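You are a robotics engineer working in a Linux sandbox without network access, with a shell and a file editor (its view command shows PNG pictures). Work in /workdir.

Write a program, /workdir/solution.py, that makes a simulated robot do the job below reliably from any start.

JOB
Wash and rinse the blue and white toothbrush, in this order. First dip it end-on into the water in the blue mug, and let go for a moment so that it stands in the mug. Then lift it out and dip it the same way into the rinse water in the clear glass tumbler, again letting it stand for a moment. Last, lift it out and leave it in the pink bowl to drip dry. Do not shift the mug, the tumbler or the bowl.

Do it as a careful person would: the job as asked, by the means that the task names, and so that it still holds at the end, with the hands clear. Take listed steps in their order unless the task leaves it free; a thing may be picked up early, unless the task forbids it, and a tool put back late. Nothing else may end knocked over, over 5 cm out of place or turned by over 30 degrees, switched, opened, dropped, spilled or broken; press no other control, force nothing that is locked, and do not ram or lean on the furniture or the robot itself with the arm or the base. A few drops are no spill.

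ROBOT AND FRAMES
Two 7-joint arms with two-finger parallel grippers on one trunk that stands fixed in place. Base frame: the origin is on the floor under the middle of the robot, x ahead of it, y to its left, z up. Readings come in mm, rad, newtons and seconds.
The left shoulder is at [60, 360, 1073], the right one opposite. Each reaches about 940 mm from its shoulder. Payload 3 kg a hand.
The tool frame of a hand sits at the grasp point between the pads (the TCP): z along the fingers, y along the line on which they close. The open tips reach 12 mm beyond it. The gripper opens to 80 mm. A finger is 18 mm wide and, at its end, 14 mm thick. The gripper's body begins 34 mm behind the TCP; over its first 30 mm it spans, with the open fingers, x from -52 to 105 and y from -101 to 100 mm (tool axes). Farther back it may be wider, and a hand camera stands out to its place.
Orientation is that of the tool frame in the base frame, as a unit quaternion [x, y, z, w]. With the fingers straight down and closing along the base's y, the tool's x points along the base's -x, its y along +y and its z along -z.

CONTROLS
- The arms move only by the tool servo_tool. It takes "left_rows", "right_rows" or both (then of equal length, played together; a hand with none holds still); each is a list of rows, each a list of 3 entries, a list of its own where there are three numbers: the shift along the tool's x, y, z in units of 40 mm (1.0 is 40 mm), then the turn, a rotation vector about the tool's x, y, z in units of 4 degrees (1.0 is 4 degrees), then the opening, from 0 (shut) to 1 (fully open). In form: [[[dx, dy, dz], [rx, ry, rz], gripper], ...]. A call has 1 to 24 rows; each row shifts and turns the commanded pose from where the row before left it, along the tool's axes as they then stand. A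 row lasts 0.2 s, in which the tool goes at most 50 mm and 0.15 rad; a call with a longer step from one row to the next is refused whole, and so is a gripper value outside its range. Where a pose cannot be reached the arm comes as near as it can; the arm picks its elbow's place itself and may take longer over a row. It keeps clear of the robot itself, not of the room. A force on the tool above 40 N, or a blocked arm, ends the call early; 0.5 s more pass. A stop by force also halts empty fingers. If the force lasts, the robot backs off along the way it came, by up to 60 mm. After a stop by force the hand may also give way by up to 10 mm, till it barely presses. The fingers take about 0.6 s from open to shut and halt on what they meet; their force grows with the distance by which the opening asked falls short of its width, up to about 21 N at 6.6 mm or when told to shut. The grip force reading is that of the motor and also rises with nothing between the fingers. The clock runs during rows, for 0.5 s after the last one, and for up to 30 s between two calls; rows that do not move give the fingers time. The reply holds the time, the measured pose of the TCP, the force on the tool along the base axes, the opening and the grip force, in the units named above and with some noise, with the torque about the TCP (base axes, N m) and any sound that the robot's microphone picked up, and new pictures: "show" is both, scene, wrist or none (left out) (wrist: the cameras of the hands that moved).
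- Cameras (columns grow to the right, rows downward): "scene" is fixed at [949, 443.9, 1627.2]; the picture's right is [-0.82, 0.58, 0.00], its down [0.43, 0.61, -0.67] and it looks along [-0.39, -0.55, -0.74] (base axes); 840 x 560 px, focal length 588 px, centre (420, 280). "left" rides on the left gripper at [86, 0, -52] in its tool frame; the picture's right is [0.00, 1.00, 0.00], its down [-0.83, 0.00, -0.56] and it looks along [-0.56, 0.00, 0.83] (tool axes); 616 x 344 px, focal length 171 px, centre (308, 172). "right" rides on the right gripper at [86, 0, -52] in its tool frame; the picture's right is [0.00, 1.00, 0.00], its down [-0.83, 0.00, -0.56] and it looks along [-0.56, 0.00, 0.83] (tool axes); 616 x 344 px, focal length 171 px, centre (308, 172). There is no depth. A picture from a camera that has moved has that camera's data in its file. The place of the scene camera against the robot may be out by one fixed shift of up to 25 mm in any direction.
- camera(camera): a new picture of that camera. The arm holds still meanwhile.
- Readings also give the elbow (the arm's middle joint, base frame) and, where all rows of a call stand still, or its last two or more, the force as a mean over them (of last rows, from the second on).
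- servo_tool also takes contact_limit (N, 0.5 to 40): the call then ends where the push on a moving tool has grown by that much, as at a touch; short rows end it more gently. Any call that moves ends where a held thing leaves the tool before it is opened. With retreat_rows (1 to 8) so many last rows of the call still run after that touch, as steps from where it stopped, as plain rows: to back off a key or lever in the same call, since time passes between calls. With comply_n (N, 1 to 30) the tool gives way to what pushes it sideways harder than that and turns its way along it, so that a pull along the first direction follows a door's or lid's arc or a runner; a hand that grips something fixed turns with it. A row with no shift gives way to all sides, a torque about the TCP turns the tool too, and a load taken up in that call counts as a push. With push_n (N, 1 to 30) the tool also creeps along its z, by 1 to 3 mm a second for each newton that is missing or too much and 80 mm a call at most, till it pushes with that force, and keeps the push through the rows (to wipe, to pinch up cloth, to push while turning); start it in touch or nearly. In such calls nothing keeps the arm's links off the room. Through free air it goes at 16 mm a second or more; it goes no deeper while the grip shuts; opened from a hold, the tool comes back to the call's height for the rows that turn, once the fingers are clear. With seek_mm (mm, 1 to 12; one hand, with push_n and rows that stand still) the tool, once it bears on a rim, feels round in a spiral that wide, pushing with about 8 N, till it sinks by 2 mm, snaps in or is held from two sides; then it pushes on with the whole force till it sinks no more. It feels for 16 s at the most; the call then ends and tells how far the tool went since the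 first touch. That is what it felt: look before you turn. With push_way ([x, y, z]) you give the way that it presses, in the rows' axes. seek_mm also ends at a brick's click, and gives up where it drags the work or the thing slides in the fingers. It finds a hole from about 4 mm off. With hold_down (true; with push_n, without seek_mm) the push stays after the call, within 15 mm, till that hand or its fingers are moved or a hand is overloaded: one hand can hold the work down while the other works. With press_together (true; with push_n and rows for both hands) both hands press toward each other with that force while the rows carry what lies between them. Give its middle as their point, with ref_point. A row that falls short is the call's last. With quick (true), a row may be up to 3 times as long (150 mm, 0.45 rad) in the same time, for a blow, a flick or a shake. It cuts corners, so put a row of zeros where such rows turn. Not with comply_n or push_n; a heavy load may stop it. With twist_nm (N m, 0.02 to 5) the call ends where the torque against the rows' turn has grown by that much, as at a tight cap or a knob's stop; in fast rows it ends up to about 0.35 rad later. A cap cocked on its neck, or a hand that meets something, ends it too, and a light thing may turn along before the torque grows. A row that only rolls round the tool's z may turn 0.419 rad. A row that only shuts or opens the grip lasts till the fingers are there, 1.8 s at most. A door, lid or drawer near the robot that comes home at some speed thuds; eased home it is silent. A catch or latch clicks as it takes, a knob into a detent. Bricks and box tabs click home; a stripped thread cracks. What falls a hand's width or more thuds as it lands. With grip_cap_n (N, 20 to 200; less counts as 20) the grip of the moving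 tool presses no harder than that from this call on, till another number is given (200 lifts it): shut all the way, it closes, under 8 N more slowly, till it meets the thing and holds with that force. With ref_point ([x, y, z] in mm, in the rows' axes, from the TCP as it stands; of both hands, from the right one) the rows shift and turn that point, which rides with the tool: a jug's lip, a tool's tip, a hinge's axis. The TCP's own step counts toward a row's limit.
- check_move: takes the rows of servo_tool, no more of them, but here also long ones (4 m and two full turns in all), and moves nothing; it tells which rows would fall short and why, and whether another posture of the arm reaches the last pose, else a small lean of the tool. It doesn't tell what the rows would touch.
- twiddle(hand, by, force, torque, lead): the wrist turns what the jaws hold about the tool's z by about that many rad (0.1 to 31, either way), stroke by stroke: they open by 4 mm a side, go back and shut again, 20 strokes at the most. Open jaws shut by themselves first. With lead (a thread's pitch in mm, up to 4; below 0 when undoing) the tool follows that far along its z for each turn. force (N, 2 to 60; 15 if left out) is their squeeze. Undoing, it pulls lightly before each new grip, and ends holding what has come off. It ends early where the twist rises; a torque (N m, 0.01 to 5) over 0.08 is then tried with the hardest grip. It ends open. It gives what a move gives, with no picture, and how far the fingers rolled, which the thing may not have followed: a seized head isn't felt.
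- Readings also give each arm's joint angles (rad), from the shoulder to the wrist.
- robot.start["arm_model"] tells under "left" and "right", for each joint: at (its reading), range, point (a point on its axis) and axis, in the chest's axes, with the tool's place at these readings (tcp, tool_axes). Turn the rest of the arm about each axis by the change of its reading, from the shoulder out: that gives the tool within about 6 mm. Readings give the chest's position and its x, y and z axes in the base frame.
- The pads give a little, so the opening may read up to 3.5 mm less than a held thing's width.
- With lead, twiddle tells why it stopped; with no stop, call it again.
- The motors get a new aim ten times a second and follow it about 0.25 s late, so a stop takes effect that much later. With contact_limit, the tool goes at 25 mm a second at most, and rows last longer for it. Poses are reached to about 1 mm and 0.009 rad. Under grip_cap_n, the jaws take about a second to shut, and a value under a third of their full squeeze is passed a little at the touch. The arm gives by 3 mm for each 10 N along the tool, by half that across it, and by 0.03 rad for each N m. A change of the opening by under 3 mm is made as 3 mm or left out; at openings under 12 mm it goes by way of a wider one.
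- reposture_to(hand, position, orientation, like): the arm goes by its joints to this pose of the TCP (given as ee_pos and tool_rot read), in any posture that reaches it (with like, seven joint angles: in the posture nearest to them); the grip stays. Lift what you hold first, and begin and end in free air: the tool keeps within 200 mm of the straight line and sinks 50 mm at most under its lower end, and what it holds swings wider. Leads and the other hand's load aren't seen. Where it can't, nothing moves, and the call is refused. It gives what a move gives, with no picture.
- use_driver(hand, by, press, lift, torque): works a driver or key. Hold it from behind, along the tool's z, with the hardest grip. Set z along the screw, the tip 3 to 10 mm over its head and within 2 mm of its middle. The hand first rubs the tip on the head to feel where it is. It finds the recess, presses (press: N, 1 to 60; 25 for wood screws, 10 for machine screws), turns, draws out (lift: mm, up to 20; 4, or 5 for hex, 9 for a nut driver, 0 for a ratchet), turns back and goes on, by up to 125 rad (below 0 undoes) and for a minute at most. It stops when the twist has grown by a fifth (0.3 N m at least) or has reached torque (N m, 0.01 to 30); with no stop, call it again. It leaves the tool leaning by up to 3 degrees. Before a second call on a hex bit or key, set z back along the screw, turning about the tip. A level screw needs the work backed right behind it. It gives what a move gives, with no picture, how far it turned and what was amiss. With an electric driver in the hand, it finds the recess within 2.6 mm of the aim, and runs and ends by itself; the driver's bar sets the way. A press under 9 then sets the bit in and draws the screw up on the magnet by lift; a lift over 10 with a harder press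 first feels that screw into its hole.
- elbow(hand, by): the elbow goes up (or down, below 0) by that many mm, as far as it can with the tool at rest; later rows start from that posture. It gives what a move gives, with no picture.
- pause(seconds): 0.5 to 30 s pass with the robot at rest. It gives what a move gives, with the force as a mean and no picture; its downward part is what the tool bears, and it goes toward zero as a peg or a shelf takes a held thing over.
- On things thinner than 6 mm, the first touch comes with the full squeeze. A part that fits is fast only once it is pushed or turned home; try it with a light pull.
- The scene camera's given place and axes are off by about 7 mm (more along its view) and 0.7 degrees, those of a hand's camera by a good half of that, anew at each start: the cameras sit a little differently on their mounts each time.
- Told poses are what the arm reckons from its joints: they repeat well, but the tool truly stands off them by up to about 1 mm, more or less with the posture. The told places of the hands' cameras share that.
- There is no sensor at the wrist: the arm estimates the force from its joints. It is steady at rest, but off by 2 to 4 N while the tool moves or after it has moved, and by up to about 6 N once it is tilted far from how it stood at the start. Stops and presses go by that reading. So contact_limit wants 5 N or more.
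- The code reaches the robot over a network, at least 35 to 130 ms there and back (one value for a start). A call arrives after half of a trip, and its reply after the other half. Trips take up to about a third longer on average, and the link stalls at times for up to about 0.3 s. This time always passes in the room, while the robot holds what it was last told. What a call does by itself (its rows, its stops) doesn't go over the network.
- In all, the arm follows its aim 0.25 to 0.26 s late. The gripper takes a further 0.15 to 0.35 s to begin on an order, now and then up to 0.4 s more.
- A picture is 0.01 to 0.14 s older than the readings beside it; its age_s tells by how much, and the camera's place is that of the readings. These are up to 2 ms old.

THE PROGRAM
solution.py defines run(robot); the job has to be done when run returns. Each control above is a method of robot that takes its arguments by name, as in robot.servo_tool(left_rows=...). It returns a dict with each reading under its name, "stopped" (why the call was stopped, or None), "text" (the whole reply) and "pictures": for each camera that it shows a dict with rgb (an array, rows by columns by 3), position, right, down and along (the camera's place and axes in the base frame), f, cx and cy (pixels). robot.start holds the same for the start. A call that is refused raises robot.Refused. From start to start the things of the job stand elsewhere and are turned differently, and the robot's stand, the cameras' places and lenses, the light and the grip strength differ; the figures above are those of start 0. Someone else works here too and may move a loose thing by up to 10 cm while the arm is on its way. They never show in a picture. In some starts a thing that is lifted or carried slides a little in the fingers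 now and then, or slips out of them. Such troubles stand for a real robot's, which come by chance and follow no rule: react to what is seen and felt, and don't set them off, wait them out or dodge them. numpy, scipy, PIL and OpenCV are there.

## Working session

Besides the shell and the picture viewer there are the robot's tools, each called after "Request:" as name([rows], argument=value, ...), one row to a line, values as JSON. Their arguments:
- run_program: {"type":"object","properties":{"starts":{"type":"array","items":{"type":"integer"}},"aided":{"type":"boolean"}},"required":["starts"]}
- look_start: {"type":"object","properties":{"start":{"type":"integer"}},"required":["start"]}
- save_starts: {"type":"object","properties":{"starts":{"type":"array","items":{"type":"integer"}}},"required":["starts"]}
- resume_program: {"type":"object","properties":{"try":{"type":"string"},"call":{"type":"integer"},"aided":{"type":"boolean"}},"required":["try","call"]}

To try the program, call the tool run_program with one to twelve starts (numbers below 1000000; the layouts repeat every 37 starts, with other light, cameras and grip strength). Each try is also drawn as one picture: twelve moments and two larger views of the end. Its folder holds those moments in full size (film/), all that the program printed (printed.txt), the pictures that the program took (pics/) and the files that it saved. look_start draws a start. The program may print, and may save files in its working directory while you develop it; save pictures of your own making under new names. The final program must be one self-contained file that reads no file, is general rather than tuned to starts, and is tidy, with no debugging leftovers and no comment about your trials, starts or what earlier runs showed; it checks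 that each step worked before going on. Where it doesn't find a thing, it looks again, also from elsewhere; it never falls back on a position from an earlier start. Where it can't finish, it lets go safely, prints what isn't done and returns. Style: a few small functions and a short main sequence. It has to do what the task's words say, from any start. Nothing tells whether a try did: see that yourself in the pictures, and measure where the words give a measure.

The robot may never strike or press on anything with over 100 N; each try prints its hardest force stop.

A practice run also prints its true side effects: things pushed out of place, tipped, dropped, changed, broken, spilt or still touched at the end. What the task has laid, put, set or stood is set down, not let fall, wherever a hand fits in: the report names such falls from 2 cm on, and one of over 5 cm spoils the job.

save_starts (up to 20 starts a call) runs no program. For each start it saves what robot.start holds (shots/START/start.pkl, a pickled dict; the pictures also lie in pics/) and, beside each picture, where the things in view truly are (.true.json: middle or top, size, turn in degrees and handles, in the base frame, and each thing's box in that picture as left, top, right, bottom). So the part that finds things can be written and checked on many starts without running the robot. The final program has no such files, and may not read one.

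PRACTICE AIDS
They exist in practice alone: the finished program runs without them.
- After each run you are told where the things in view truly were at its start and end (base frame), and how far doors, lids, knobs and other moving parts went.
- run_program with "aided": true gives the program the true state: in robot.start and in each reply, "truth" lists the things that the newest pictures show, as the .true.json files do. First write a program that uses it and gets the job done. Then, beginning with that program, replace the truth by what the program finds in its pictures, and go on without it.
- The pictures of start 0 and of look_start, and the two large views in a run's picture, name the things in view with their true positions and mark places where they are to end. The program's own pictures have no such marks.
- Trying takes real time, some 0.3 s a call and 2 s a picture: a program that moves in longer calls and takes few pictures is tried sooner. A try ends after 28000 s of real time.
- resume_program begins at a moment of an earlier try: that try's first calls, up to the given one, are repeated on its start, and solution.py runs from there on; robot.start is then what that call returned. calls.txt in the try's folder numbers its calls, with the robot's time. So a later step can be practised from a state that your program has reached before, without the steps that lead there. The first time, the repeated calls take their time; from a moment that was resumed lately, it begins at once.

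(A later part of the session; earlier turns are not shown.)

View /workdir/dev/z.jpg

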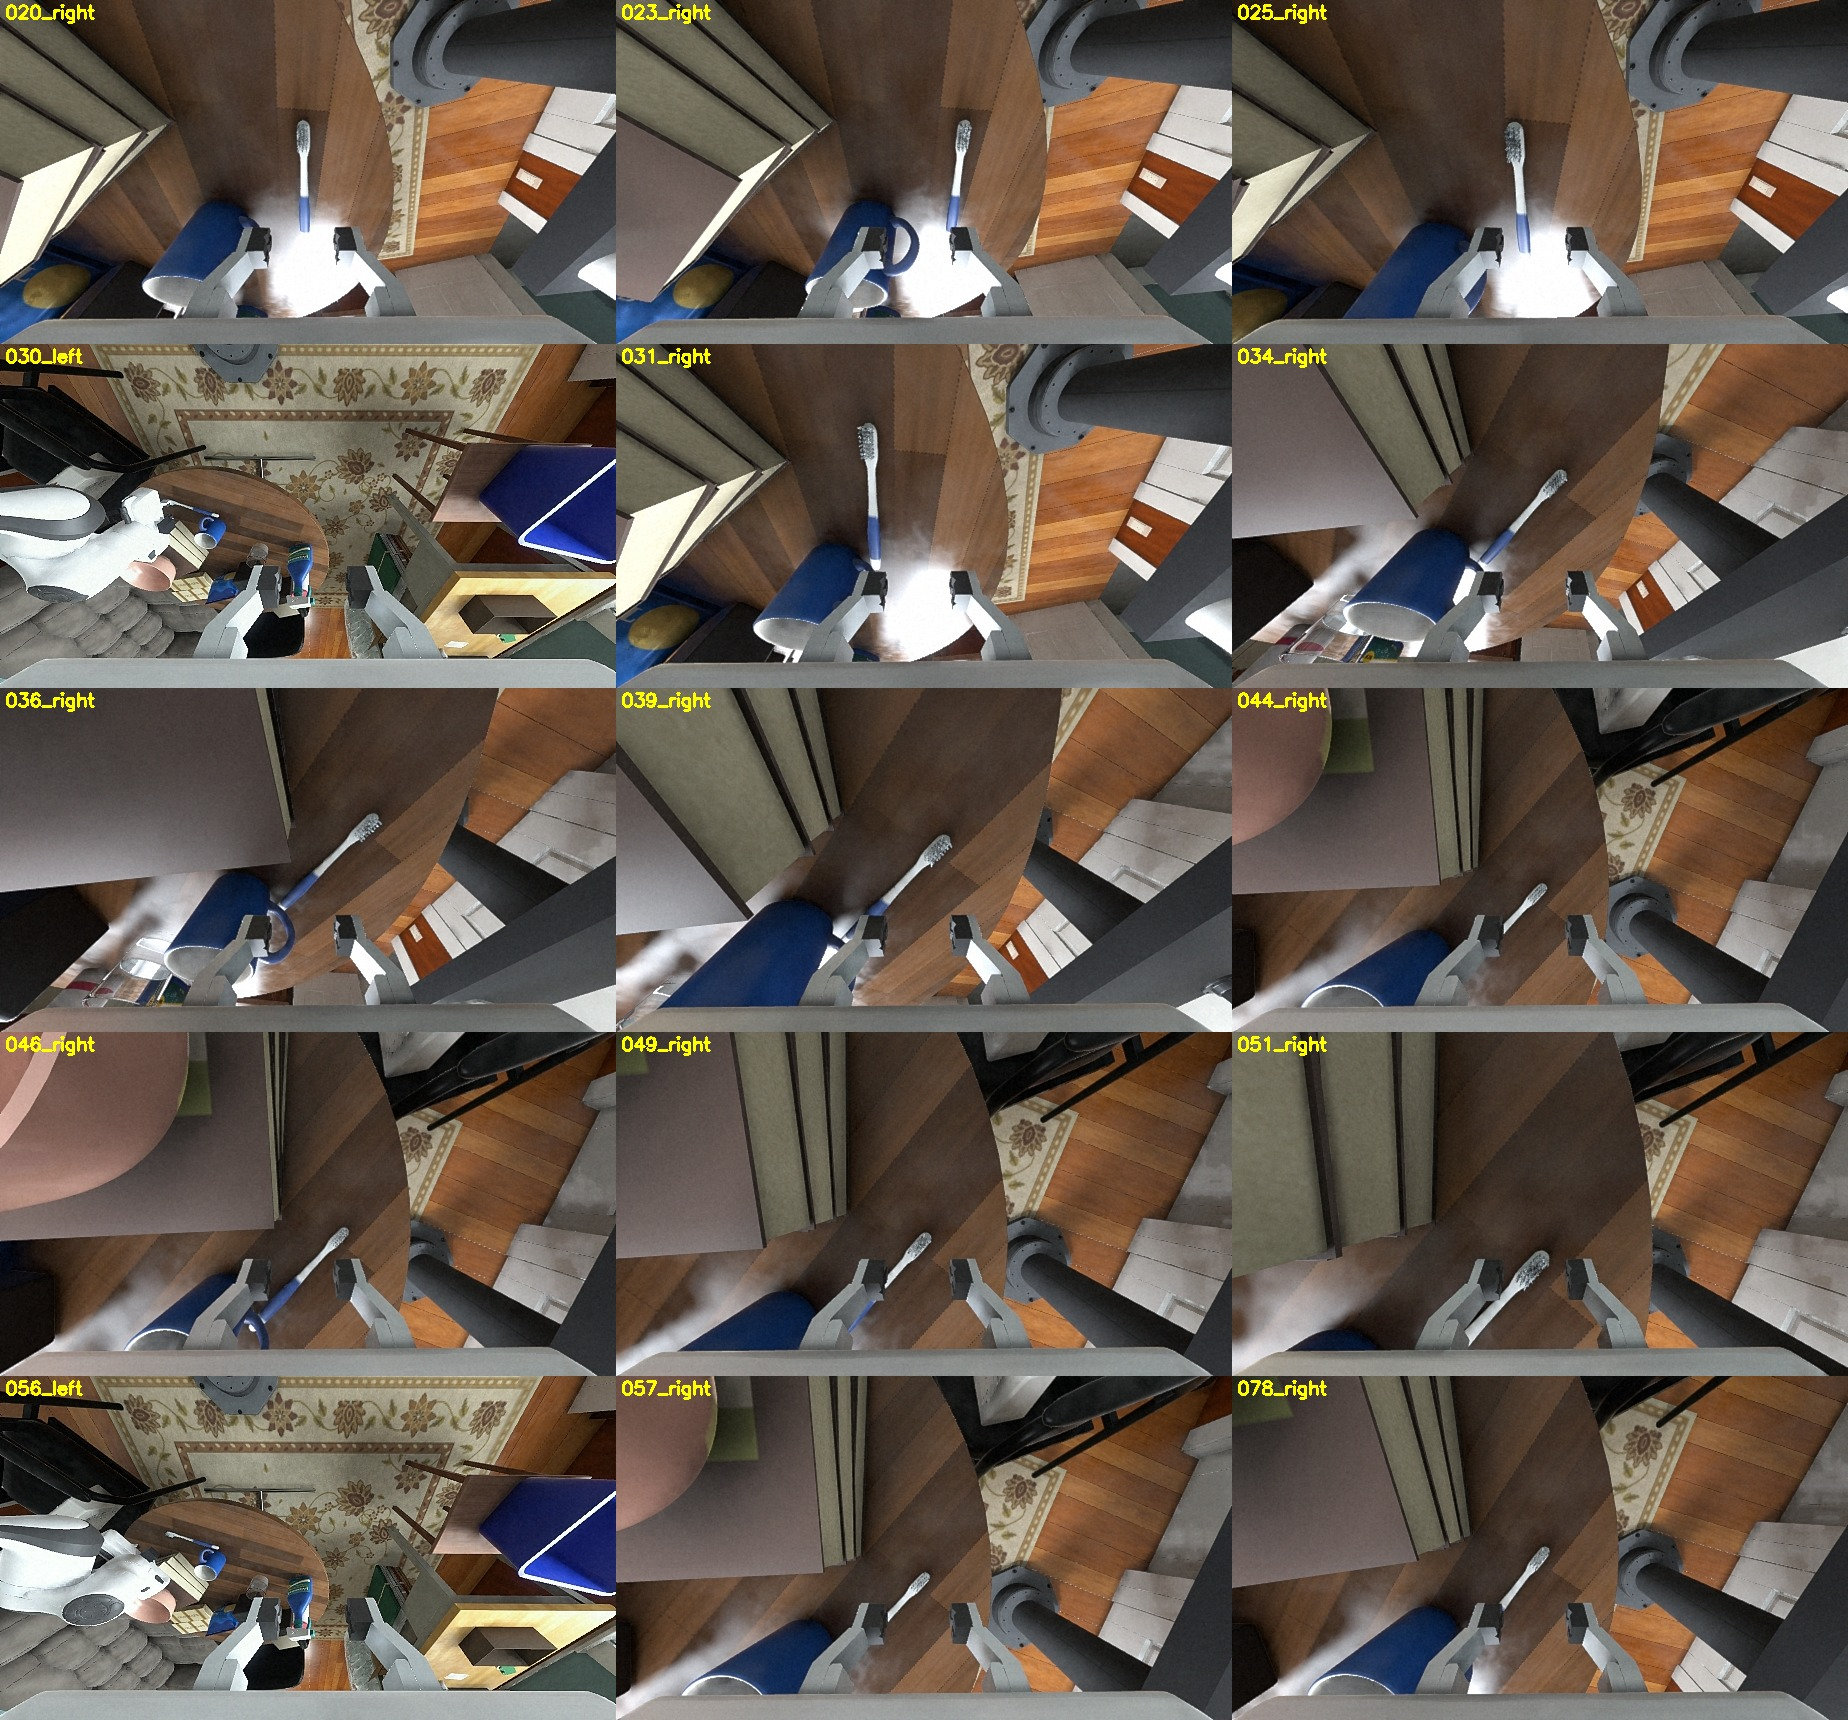

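```bash
cd /workdir/dev; ls; wc -l *.py; cat build.sh; cmp ../solution.py ../runs/020_start1028/solution.py && echo same
```

```text
a_base.py
b_arm.py
build.sh
c_see.py
c_see0.py
c_things.py
cal.py
common.py
d_plan.py
data.py
e1.py
e2.py
e3.py
e4.py
e5.py
f_job.py
fing.py
kin.py
lab.py
m0.jpg
m16.jpg
m24.jpg
m32.jpg
m8.jpg
mc.py
mc2.py
mc_draw.py
mot.py
plan0.py
port.py
reach.py
rel.py
st.py
st2.py
t_bad.py
t_bl.py
t_cam.py
t_cast.py
t_chk.py
t_draw.py
t_find.py
t_fit.py
t_ho.py
t_mem.py
t_plan.py
t_prop.py
t_rest.py
t_rim.py
t_ring.py
t_ring2.py
t_same.py
t_search.py
t_sg.py
t_shift.py
t_show.py
t_sym.py
t_ver.py
t_ves.py
t_wb.py
t_wb2.py
t_wb3.py
top.py
ver020.jpg
z.jpg
z2.jpg
z3.jpg
z_dev.py
z_stress.py
z_stub.py
    66 a_base.py
   195 b_arm.py
   212 c_see.py
    65 c_see0.py
    43 c_things.py
    37 cal.py
    44 common.py
   216 d_plan.py
    13 data.py
    28 e1.py
    43 e2.py
    14 e3.py
    92 e4.py
    20 e5.py
   239 f_job.py
    20 fing.py
    47 kin.py
    52 lab.py
    39 mc.py
    20 mc2.py
    10 mc_draw.py
    59 mot.py
    75 plan0.py
    15 port.py
    34 reach.py
    11 rel.py
    30 st.py
    30 st2.py
    14 t_bad.py
    13 t_bl.py
     3 t_cam.py
    21 t_cast.py
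    12 t_chk.py
    10 t_draw.py
    20 t_find.py
    32 t_fit.py
     4 t_ho.py
    27 t_mem.py
    34 t_plan.py
    15 t_prop.py
    15 t_rest.py
    17 t_rim.py
    27 t_ring.py
    12 t_ring2.py
    16 t_same.py
    20 t_search.py
    35 t_sg.py
    13 t_shift.py
    12 t_show.py
    38 t_sym.py
    15 t_ver.py
     9 t_ves.py
    18 t_wb.py
    16 t_wb2.py
    30 t_wb3.py
    15 top.py
    97 z_dev.py
    33 z_stress.py
    17 z_stub.py
  2429 total
#!/bin/bash
cd /workdir/dev; cat a_base.py b_arm.py c_things.py c_see.py d_plan.py f_job.py $1 > ../solution.py; python -m py_compile ../solution.py && wc -l ../solution.py
same
```

```bash
cd /workdir; sed -n 1,480p solution.py
```

```text
"""Wash a toothbrush in the mug, rinse it in the tumbler and leave it in the bowl.

Both hand cameras scan the table for the things and for a height map of the clutter. One hand picks
the brush up and offers its tail to the other, which holds it end-on, head down, with the brush and
the vessel both in view of its camera. Lengths are in mm, in the base frame unless a name says otherwise.
"""
from dataclasses import dataclass
from itertools import product, repeat
from typing import NamedTuple

import cv2
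import numpy as np
from scipy import ndimage
from scipy.spatial.distance import cdist
from scipy.spatial.transform import Rotation

X, Y, UP = np.eye(3)
FINGERS_DOWN = np.diag([-1.0, 1.0, -1.0])
RANDOM = np.random.default_rng(0)

LENGTH = 190.0        # of the brush; places on it are counted from its tail
BLUE_GRIP = (24.0, 95.0)
AJAR = 0.5            # opening with which the fingers go round the brush


class Brush(NamedTuple):
    tail: np.ndarray
    way: np.ndarray  # unit vector from the tail to the head

    def at(self, along):
        return self.tail + np.multiply.outer(along, self.way)

    def within(self, pos, rot):
        """The same in the frame of a tool with this pose."""
        return Brush((self.tail - pos) @ rot, self.way @ rot)

    @property
    def balls(self):
        return np.pad(self.at(np.linspace(10, LENGTH - 10, 9)), ((0, 0), (0, 1)), constant_values=10)


class Trouble(Exception):
    """A step has not worked out."""


def unit(v):
    return v / np.linalg.norm(v, axis=-1, keepdims=True)


def rotmat(vector):
    return Rotation.from_rotvec(vector).as_matrix()


def rotvec(matrix):
    return Rotation.from_matrix(matrix).as_rotvec()


def ring(count):
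    """Level unit vectors all round the compass."""
    angle = np.linspace(0, 2 * np.pi, count, endpoint=False)
    return np.stack([np.cos(angle), np.sin(angle), 0 * angle], -1)


def grid(*axes):
    return np.stack(np.meshgrid(*axes, indexing="ij"), -1).astype(float)


# ---------------------------------------------------------------- arms

# Balls (x, y, z, radius; tool frame) that wrap the hand with its camera and wrist, and the fingers when ajar.
HAND_BALLS = np.array(
    [[x, y, -45, 12] for x in (-10, 10) for y in np.linspace(-90, 90, 9)]
    + [[0, y, -80, 27] for y in np.linspace(-76, 76, 5)]
    + [[-38, 0, -57, 21], [-38, 0, -74, 21], [95, 0, -67, 21], [55, 0, -87, 15], [0, -62, -133, 35], [0, 62, -133, 35]]
    + [[0, 0, z, 50] for z in (-145, -200, -260)])
FINGER_BALLS = np.array([[0, 26, 3, 11], [0, -26, 3, 11], [0, 36, -22, 13], [0, -36, -22, 13]])
TOOL_BALLS = np.vstack([HAND_BALLS, FINGER_BALLS])


def placed(balls, pos, rot):
    """Balls of the tool frame at each of many tool poses."""
    centres = pos[:, None] + balls[:, :3] @ rot.transpose(0, 2, 1)
    return np.dstack([centres, np.broadcast_to(balls[:, 3], centres.shape[:2])])


def spacing(these, those):
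    """The least gap between a set of balls, or each of many sets, and another."""
    gaps = cdist(these.reshape(-1, 4)[:, :3], those[:, :3])
    gaps -= those[:, 3]
    return (gaps.min(1).reshape(these.shape[:-1]) - these[..., 3]).min(-1)


class Kinematics:
    REST = np.array([0.2, 0.2, 0.1, 1.7, 0.0, 1.7, -0.8])

    def __init__(self, start, name):
        model = start["arm_model"][name]
        chest, axes = np.array(start["chest position"]), np.array(start["chest axes"])
        self.at = np.array(model["at"])
        self.low, self.high = np.array(model["range"]).T
        self.points = chest + np.array(model["point"]) @ axes
        self.axes = unit(np.array(model["axis"]) @ axes)
        self.tcp = chest + np.array(model["tcp"]) @ axes
        self.tool = Rotation.from_matrix((np.array(model["tool_axes"]) @ axes).T).as_matrix()

    def forward(self, joints):
        """Tool poses and the joints' points and axes for many postures."""
        turn, shift, points, axes = np.tile(np.eye(3), (len(joints), 1, 1)), 0.0, [], []
        for point, axis, angle in zip(self.points, self.axes, (joints - self.at).T):
            points.append(turn @ point + shift)
            axes.append(turn @ axis)
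            turn = turn @ rotmat(np.outer(angle, axis))
            shift = points[-1] - turn @ point
        return turn @ self.tcp + shift, turn @ self.tool, np.stack(points, 1), np.stack(axes, 1)

    def inverse(self, pos, rot, seed):
        """Postures for many tool poses, and their ease: the room (rad) to a joint's stop or a straight elbow."""
        joints = np.array(np.broadcast_to(seed, (len(pos), 7)))
        for i in range(40):
            at, turned, points, axes = self.forward(joints)
            miss = np.hstack([(pos - at) / 300, rotvec(rot @ turned.transpose(0, 2, 1))])
            jac = np.dstack([np.cross(axes, at[:, None] - points) / 300, axes])
            back = jac @ np.linalg.inv(jac.transpose(0, 2, 1) @ jac + 0.003 * np.eye(6))
            pull = (self.REST - joints) * [0, 0, 0.3, 0, 0.1, 0, 0] * (i < 25)
            step = pull + (back @ (miss - (pull[:, None] @ jac)[:, 0])[..., None])[..., 0]
            step /= np.maximum(1, abs(step).max(1, keepdims=True) / 0.4)
            joints = np.clip(joints + step, self.low, self.high)
        ease = np.minimum(np.minimum(joints - self.low, self.high - joints).min(1) - 0.1, joints[:, 3] - 0.6)
        return joints, np.where(np.linalg.norm(miss, axis=1) < 0.004, ease, -1)

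    def may_reach(self, pos, rot):
        """A quick test: is the wrist within the arm's length of the shoulder?"""
        wrist = pos - 207 * rot[:, :, 2] - self.points[0]
        along = (wrist * rot[:, :, 2]).sum(1)
        return np.hypot(np.linalg.norm(np.cross(wrist, rot[:, :, 2]), axis=1) - 88, along) < 717

    def forearm(self, joints):
        """Balls that wrap the arm from the elbow to the wrist."""
        _, _, points, axes = self.forward(joints)
        elbow, wrist, side = points[:, 3], points[:, 5], axes[:, 5]
        centres = [wrist + t * (elbow - wrist) + out * side
                   for t, out in ((0, 60), (0, -60), (0.25, 55), (0.25, -55), (0.5, 0), (0.75, 0), (1, 0))]
        return np.pad(np.stack(centres, 1), ((0, 0), (0, 0), (0, 1)), constant_values=70)


class Arm(Kinematics):
    def __init__(self, robot, name):
        super().__init__(robot.start, name)
        self.robot, self.name, self.side = robot, name, np.sign(self.points[0, 1])
        self.opening = 1.0
        self.held = None  # the brush in the tool frame
        self.read(robot.start)
        view = View(robot.start["pictures"][name])
        self.camera_shift = camera_shift(view, self.pos, self.rot)
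        self.cast = colour_cast(view, self.pos - self.rot @ self.camera_shift, self.rot)

    def read(self, reply):
        self.pos = np.array(reply[self.name + "_ee_pos"])
        self.rot = Rotation.from_quat(reply[self.name + "_tool_rot"]).as_matrix()
        self.joints = np.array(reply[self.name + "_joint angles"])
        self.width = reply[self.name + "_gripper_width"]
        if self.width < 2:
            self.held = None

    def view(self, reply):
        return View(reply["pictures"][self.name], self)

    def look(self):
        return self.view(self.robot.camera(camera=self.name))

    def balls(self, joints):
        """The arm, the hand and what it holds, for many postures."""
        tool = np.vstack([TOOL_BALLS, self.held.balls]) if self.held else TOOL_BALLS
        return np.hstack([self.forearm(joints), placed(tool, *self.forward(joints)[:2])])

    def carried(self, hold):
        """Where a brush with this hold (tool frame) is."""
        return Brush(self.pos + self.rot @ hold.tail, self.rot @ hold.way)

    def slipped(self):
        """Where the held brush should be, and all the places to which it may have slid or swung in the fingers."""
        along = -self.held.tail @ self.held.way
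        ways = rotmat(np.radians(np.arange(-56, 57, 7))[:, None] * Y) @ self.held.way
        holds = [Brush(self.held.at(along) - place * way, way) for way in ways for place in np.arange(0, along + 50, 6)]
        return [self.carried(hold) for hold in [self.held] + holds]

    def aligned(self, brush, hold):
        """The tool pose, turned least from here, at which this hold (tool frame) is at the brush's place."""
        rot = Rotation.align_vectors(brush.way, self.rot @ hold.way)[0].as_matrix() @ self.rot
        return brush.tail - rot @ hold.tail, rot

    def line(self, pos, rot):
        """Poses on the straight way from here."""
        part = np.linspace(0, 1, 200)[:, None]
        return self.pos + part * (pos - self.pos), self.rot @ rotmat(part * rotvec(self.rot.T @ rot))

    def rows(self, pos, rot, step):
        """Rows along closely spaced poses that start and end gently and go about step mm each."""
        turns = rotvec(rot[:-1].transpose(0, 2, 1) @ rot[1:])
        strides = np.maximum(np.linalg.norm(np.diff(pos, axis=0), axis=1), 330 * np.linalg.norm(turns, axis=1))
        gone = np.r_[0, strides.cumsum()]
        pace = np.arange(1.0, np.ceil(gone[-1] / step) + 4)
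        pace = np.minimum(np.minimum(pace, pace[::-1]), 3).cumsum()
        stops = np.r_[0, np.searchsorted(gone, pace[:-1] / pace[-1] * gone[-1]), -1]
        pos, rot = np.r_[[self.pos], pos[stops[1:]]], np.r_[[self.rot], rot[stops[1:]]]
        shifts = [(pos[i + 1] - pos[i]) @ rot[i] / 40 for i in range(len(pos) - 1)]
        turns = [np.degrees(rotvec(rot[i].T @ rot[i + 1])) / 4 for i in range(len(pos) - 1)]
        return [[shift.tolist(), turn.tolist(), self.opening] for shift, turn in zip(shifts, turns)]

    def still(self, count):
        return [[[0, 0, 0], [0, 0, 0], self.opening]] * count

    def servo(self, rows, **options):
        laden = bool(self.held)
        for i in range(0, len(rows), 24):
            reply = self.robot.servo_tool(**{self.name + "_rows": rows[i:i + 24]}, **options)
            self.read(reply)
            if laden and not self.held:
                raise Trouble("the brush has slipped out of the fingers")
            if reply["stopped"]:
                return reply["stopped"]

    def move(self, pos, rot=None, step=20, **options):
        """Go straight to a pose; tells why the move was stopped, if it was."""
        return self.servo(self.rows(*self.line(pos, self.rot if rot is None else rot), step), **options)

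    def creep(self, pos, rot):
        """Go slowly to a pose; a touch may end the move just before it."""
        self.move(pos, rot, step=12, contact_limit=8)
        if np.linalg.norm(self.pos - pos) > 8:
            raise Trouble(f"the {self.name} hand has met something on its way")

    def touch_down(self, pos, rot):
        """Feel for what the brush lies on, so that the fingertips end just over it."""
        if self.move(pos - 7 * UP, rot, step=1.2, contact_limit=6):
            self.move(self.pos + 1.2 * UP)

    def grip(self, opening):
        self.opening, self.held = opening, None
        self.servo(self.still(3))

    def back_off(self, stance):
        self.move(stance.pos + stance.back)


def scan(robot, arms, aside):
    """Sweep the hands over the table together; gives rows of views taken side by side."""
    views = []
    for row, (x, z, lean) in enumerate(((300, 1260, 0), (440, 1200, 0), (590, 1150, 5), (740, 1140, 15))):
        rot, shots = rotmat(-np.radians(lean) * Y) @ FINGERS_DOWN, []
        for y in np.array([75, 0, -75]) * (-1) ** row:
            moves = [arm.rows(*arm.line(np.array([x, y + 215 * arm.side, z]) + aside, rot), 38) for arm in arms]
            count = max(map(len, moves))
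            orders = {arm.name + "_rows": rows + arm.still(count - len(rows)) for arm, rows in zip(arms, moves)}
            reply = robot.servo_tool(**orders, show="wrist")
            for arm in arms:
                arm.read(reply)
            shots.append([arm.view(reply) for arm in arms])
        views += zip(*shots)
    return views



# ---------------------------------------------------------------- vessels

@dataclass(eq=False)
class Vessel:
    name: str
    radius: float    # at the rim
    height: float
    circles: tuple   # that show in pictures: depth under the rim and radius
    tint: tuple      # within the first circle: logarithms of red over green and of green over blue
    sure: float      # the least rating by which it counts as seen
    raised: float    # how far over the table it may stand
    put: tuple       # lean (degrees) of the brush as it is let go; its tip's way off the axis and depth under the rim
    rest: tuple      # the same once it stands by itself
    rim: np.ndarray = None  # the middle of it

    def leaning(self, compass, how):
        """The brush in this vessel, head down, with the head towards a compass direction."""
        lean, off, depth = how
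        way = np.sin(np.radians(lean)) * compass - np.cos(np.radians(lean)) * UP
        return Brush(self.rim + off * compass - depth * UP - LENGTH * way, way)

    def resting(self):
        return [self.leaning(compass, self.rest) for compass in ring(36)]

    def contains(self, brush):
        head = brush.at(LENGTH - 10) - self.rim
        inside = np.linalg.norm(head[:2]) < self.radius + 10 and -self.height - 15 < head[2] < -25
        return inside and brush.tail[2] > self.rim[2]

    def way_out(self, brush):
        """The shift that brings the brush's tip over the middle of the rim."""
        return self.rim + 30 * UP - brush.at(LENGTH)


def vessels_in_order():
    return [Vessel("mug", radius=39, height=95, circles=((0, 40),),
                   tint=(0.02, 0.02), sure=0.45, raised=0, put=(24, 17, 82), rest=(34, 30, 84)),
            Vessel("tumbler", radius=39, height=92, circles=((47, 34.5), (0, 38), (80, 37)),
                   tint=(0.04, 0.04), sure=0.21, raised=0, put=(24, 15, 75), rest=(37, 29, 77)),
            Vessel("pink bowl", radius=84, height=76, circles=((0, 83.5),),
                   tint=(0.3, 0.1), sure=0.3, raised=200, put=(55, 28, 60), rest=(59, 41, 66))]


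# ---------------------------------------------------------------- seeing

CELL = 6.0
CELLS = grid(np.arange(150, 1290, CELL), np.arange(-700, 700, CELL))  # of the height map
PAD_CORNER = np.array([9.0, 49.2, -5.0])  # of an open finger, on the camera's side (tool frame)
SPOTS = np.r_[5, 5, 5, np.arange(6, 104, 4), np.arange(108, 185, 10), 184, 184]  # places looked at on the brush
CAPS = (1 * (SPOTS == 184) - (SPOTS == 5))[:, None]  # those at which its ends are looked at in place of its sides
GIRTH = np.interp(SPOTS, [5, 50, 95, 125, 145, 160], [5, 6.6, 5.2, 3.8, 4, 6])  # its radius there
ON_GRIP = (SPOTS > BLUE_GRIP[0]) & (SPOTS < BLUE_GRIP[1])
ANCHORS = np.array([20.0, 120.0])  # two places that fix its pose


class View:
    """A picture with its camera's place; given the arm, put right by what is known of that hand's camera."""

    def __init__(self, picture, arm=None):
        self.f, self.centre = picture["f"], np.array([picture["cx"], picture["cy"]])
        cast = arm.cast if arm else np.ones(3)
        self.rgb = np.minimum(picture["rgb"] / cast, 255 / cast.max()).round().astype(np.uint8)
        self.axes = np.column_stack([picture["right"], picture["down"], picture["along"]])
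        self.place = picture["position"] + (arm.rot @ arm.camera_shift if arm else 0)
        self.logs = np.log(cv2.GaussianBlur(self.rgb.astype(np.float32), (0, 0), 0.6) + 15)
        self.logs[int(0.92 * len(self.rgb)):] = np.nan  # the hand's body

    def pixels(self, points):
        local = (points - self.place) @ self.axes
        return self.centre - 0.5 + self.f * local[..., :2] / np.maximum(local[..., 2:], 1e-3)

    def colours(self, points):
        """The logarithms of red, green and blue at these points; NaN where they are out of sight."""
        where = self.pixels(points).astype(np.float32).clip(-9, 9999).reshape(len(points), -1, 2)
        return cv2.remap(self.logs, where, None, cv2.INTER_LINEAR, borderValue=(np.nan,) * 3).reshape(points.shape)


def likeness(view, ends):
    """For brushes with these anchor points: how well (0 to 1) each spot shows its colour and edges; NaN if unseen."""
    way = unit(ends[:, 1:] - ends[:, :1])
    axis = ends[:, :1] + (SPOTS - ANCHORS[0])[:, None] * way
    sight, radius = unit(view.place - axis), GIRTH[:, None]
    side = unit(np.cross(way, sight))
    front = np.where(CAPS, sight, np.cross(side, way))
    score = 1
    for turn in (-side, side):
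        outward = np.where(CAPS, CAPS * np.cross(sight, side) + 0.2 * turn, turn)
        within = view.colours(axis + radius * (front + 0.4 * outward))
        beside = view.colours(axis + (radius + 2.5) * outward)
        blue = within[..., 2] - within[..., 0]
        white = np.exp(-(blue / 0.3) ** 2) * np.clip(within[..., 1] - 3.8, 0, 1)
        colour = np.where(ON_GRIP, np.clip(blue / 0.35, 0, 1), white)
        score = score * colour * (0.25 + 0.75 * np.tanh(np.linalg.norm(within - beside, axis=-1) / 0.6))
    return np.sqrt(score)


def rate_brushes(views, ends):
    """The mean likeness of both the blue and the white parts in these views; near views count most."""
    total = weight = 0
    for view in views:
        score = np.vstack([likeness(view, ends[i:i + 500]) for i in range(0, len(ends), 500)])
        near = np.linalg.norm(ends.mean(1) - view.place, axis=1)[:, None] ** -2 * np.where(np.isnan(score), 0.1, 1)
        total, weight = total + near * np.nan_to_num(score), weight + near
    blue, white = (total[:, part].sum(1) / weight[:, part].sum(1) for part in (ON_GRIP, ~ON_GRIP))
    return np.sqrt(blue * white)


def fit_brush(views, guesses, loose=4 * np.eye(3), sure=0.45):
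    """The brush that suits the views best near a guess (the first for choice); loose has its likely shifts as rows."""
    guesses = np.resize([guess.at(ANCHORS) for guess in guesses], (max(len(guesses), 4000), 2, 3))
    ends = guesses + RANDOM.normal(size=guesses.shape) @ loose
    hopeful = np.r_[0, rate_brushes(views, ends).argsort()[-100:]]
    guesses, ends = guesses[hopeful], ends[hopeful]
    for _ in range(20):
        stray = ((((ends[:, None] - guesses) @ np.linalg.inv(loose)) ** 2).sum((2, 3)) + 10 * (hopeful > 0)).min(1)
        elite = ends[(rate_brushes(views, ends) - 0.06 * np.log1p(stray / 8)).argsort()[-30:]]
        a, b, c = elite[RANDOM.integers(30, size=(3, 200))]
        ends = np.vstack([elite, a + 0.6 * (b - c) + 0.1 * RANDOM.normal(size=a.shape) @ loose])
    if rate_brushes(views, elite[-1:])[0] < sure:
        raise Trouble("the brush is not to be seen")
    first, second = elite[-1]
    way = unit(second - first)
    return Brush(first - ANCHORS[0] * way, way)


def blue_patches(views, levels):
    """The places at these levels (heights or maps of heights) where thin blue things show best."""
    points = np.stack([np.dstack([CELLS, np.broadcast_to(level, CELLS.shape[:2])]) for level in levels])
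    blue = np.stack([-blend(views, sheet)[0].sum(-1) for sheet in points])
    thin = ndimage.gaussian_filter(ndimage.white_tophat(blue, (1, 7, 7)), (0, 2, 2))
    peaks = np.where(thin == ndimage.maximum_filter(thin, (3, 5, 5)), thin, 0)
    return points.reshape(-1, 3)[peaks.ravel().argsort()[-60:]]


def search_brush(views, heights, vessels, sure):
    """Try every thin blue patch on a broad top as the grip of the lying brush, and every way to stand in a vessel."""
    patches = blue_patches(views, [ndimage.grey_opening(heights, 17) + 5])
    lying = [Brush(patch - along * way, way) for patch, way, along in product(patches, ring(48), (45, 60, 75))]
    standing = [brush for vessel in vessels for brush in vessel.resting()]
    return fit_brush(views, lying + 10 * standing, np.diag([3, 3, 2]), sure)


def search_propped(views, table):
    """Try every thin blue patch over the table as the grip of a brush that leans on something."""
    patches, ways = blue_patches(views, table + np.arange(25, 190, 15)), unit(RANDOM.normal(size=(200, 3)))
    propped = [Brush(patch - 60 * way, way) for patch, way in product(patches, ways)]
    return fit_brush(views, propped, 6 * np.eye(3), sure=0.55)


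def blend(views, points):
    """The mean tint and edge direction (a doubled angle) that the views show on a level grid; near views count most."""
    total = weight = 0
    for view in views:
        colours = view.colours(points)
        slope = cv2.Sobel(colours, -1, 0, 1) + 1j * cv2.Sobel(colours, -1, 1, 0)
        edge = (slope ** 2).sum(-1) * ((abs(slope) ** 2).sum(-1) + 0.1) ** -1
        seen = ~np.isnan(edge) & (view.pixels(points)[..., 1] < 0.63 * len(view.rgb))  # clear of the fingers
        near = (seen * np.linalg.norm(points - view.place, axis=-1) ** -3)[..., None]
        looks = np.nan_to_num(np.dstack([-np.diff(colours), edge.real, edge.imag]))
        total, weight = total + near * looks, weight + near
    return np.split(total / (weight + 1e-15), 2, -1)


def rate_rims(views, vessel, middle, span, pitch):
    """Places within span of middle, and how well (up to 1) each would do as the middle of the vessel's rim."""
    reach = int(vessel.radius / pitch) + 6
    steps = pitch * np.arange(-span // pitch - reach, span // pitch + reach + 1)
    points = middle + grid(steps, steps, [0])[:, :, 0]
    offset = grid(*2 * [pitch * np.arange(-reach, reach + 1)]) @ [1, 1j]
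    rings, tints = [], []
    for depth, radius in vessel.circles:
        tint, edge = blend(views, points - depth * UP)
        band, disc = np.exp(-0.5 * ((abs(offset) - radius) / max(pitch, radius / 30)) ** 2), abs(offset) < 0.7 * radius
        kernel = band / band.sum() * np.exp(2j * np.angle(offset))
        rings.append(cv2.filter2D(edge[..., 0], -1, kernel.real) + cv2.filter2D(edge[..., 1], -1, kernel.imag))
        tints.append(cv2.filter2D(tint, -1, disc / disc.sum()))
    score = np.mean(rings, 0) * np.exp(-((tints[0] - vessel.tint) ** 2).sum(-1) / 0.3 ** 2)
    return points[reach:-reach, reach:-reach].reshape(-1, 3), score[reach:-reach, reach:-reach].ravel()


def find_rim(views, vessel, others, middle, span, lifts=(0,)):
    """The best place for the vessel's rim that is clear of the other vessels."""
    pitch = vessel.radius / (20 if span > 200 else 35)
    rated = [rate_rims(views, vessel, middle + lift * UP, span, pitch) for lift in lifts]
    points, score = map(np.concatenate, zip(*rated))
    for other in others:
        score[np.linalg.norm((points - other.rim)[:, :2], axis=1) < other.radius + vessel.radius - 10] = 0
    if score.max() < vessel.sure:
        raise Trouble(f"the {vessel.name} is not to be seen")
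    return points[score.argmax()]


def find_vessel(views, vessel, others, table):
    """Search all that lies within the arms' reach, then closely round the best place."""
    ahead = np.array([700, 0, table + vessel.height])
    rim = find_rim(views, vessel, others, ahead, 450, np.arange(0, vessel.raised + 1, 16))
    return find_rim(views, vessel, others, rim, 20, np.arange(-12, 13, 2) if vessel.raised else [0])


def camera_shift(view, pos, rot):
    """How far a hand's camera sits from its told place (tool frame), by the edges of the open fingers' pads."""
    along = np.linspace(1, 15, 8)[:, None]
    edge = np.vstack([PAD_CORNER + along * UP, PAD_CORNER - along * X])
    outward = np.repeat([[0, 0.8, 0], [0, 0.4, -0.6]], len(along), 0)

    def brightness(points, shifts):
        both = np.vstack([points, points * [1, -1, 1]])
        return np.nan_to_num(view.colours(pos + (both - shifts[:, None]) @ rot.T).mean(-1))

    shift = np.zeros(3)
    for step in (1.25, 0.1):
        shifts = shift + step * grid(*3 * [np.arange(-15, 16)]).reshape(-1, 3)
        rise = brightness(edge + outward, shifts) - brightness(edge - outward, shifts)
        shift = shifts[np.log(rise.clip(0) + 0.05).mean(1).argmax()]
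    return shift
```

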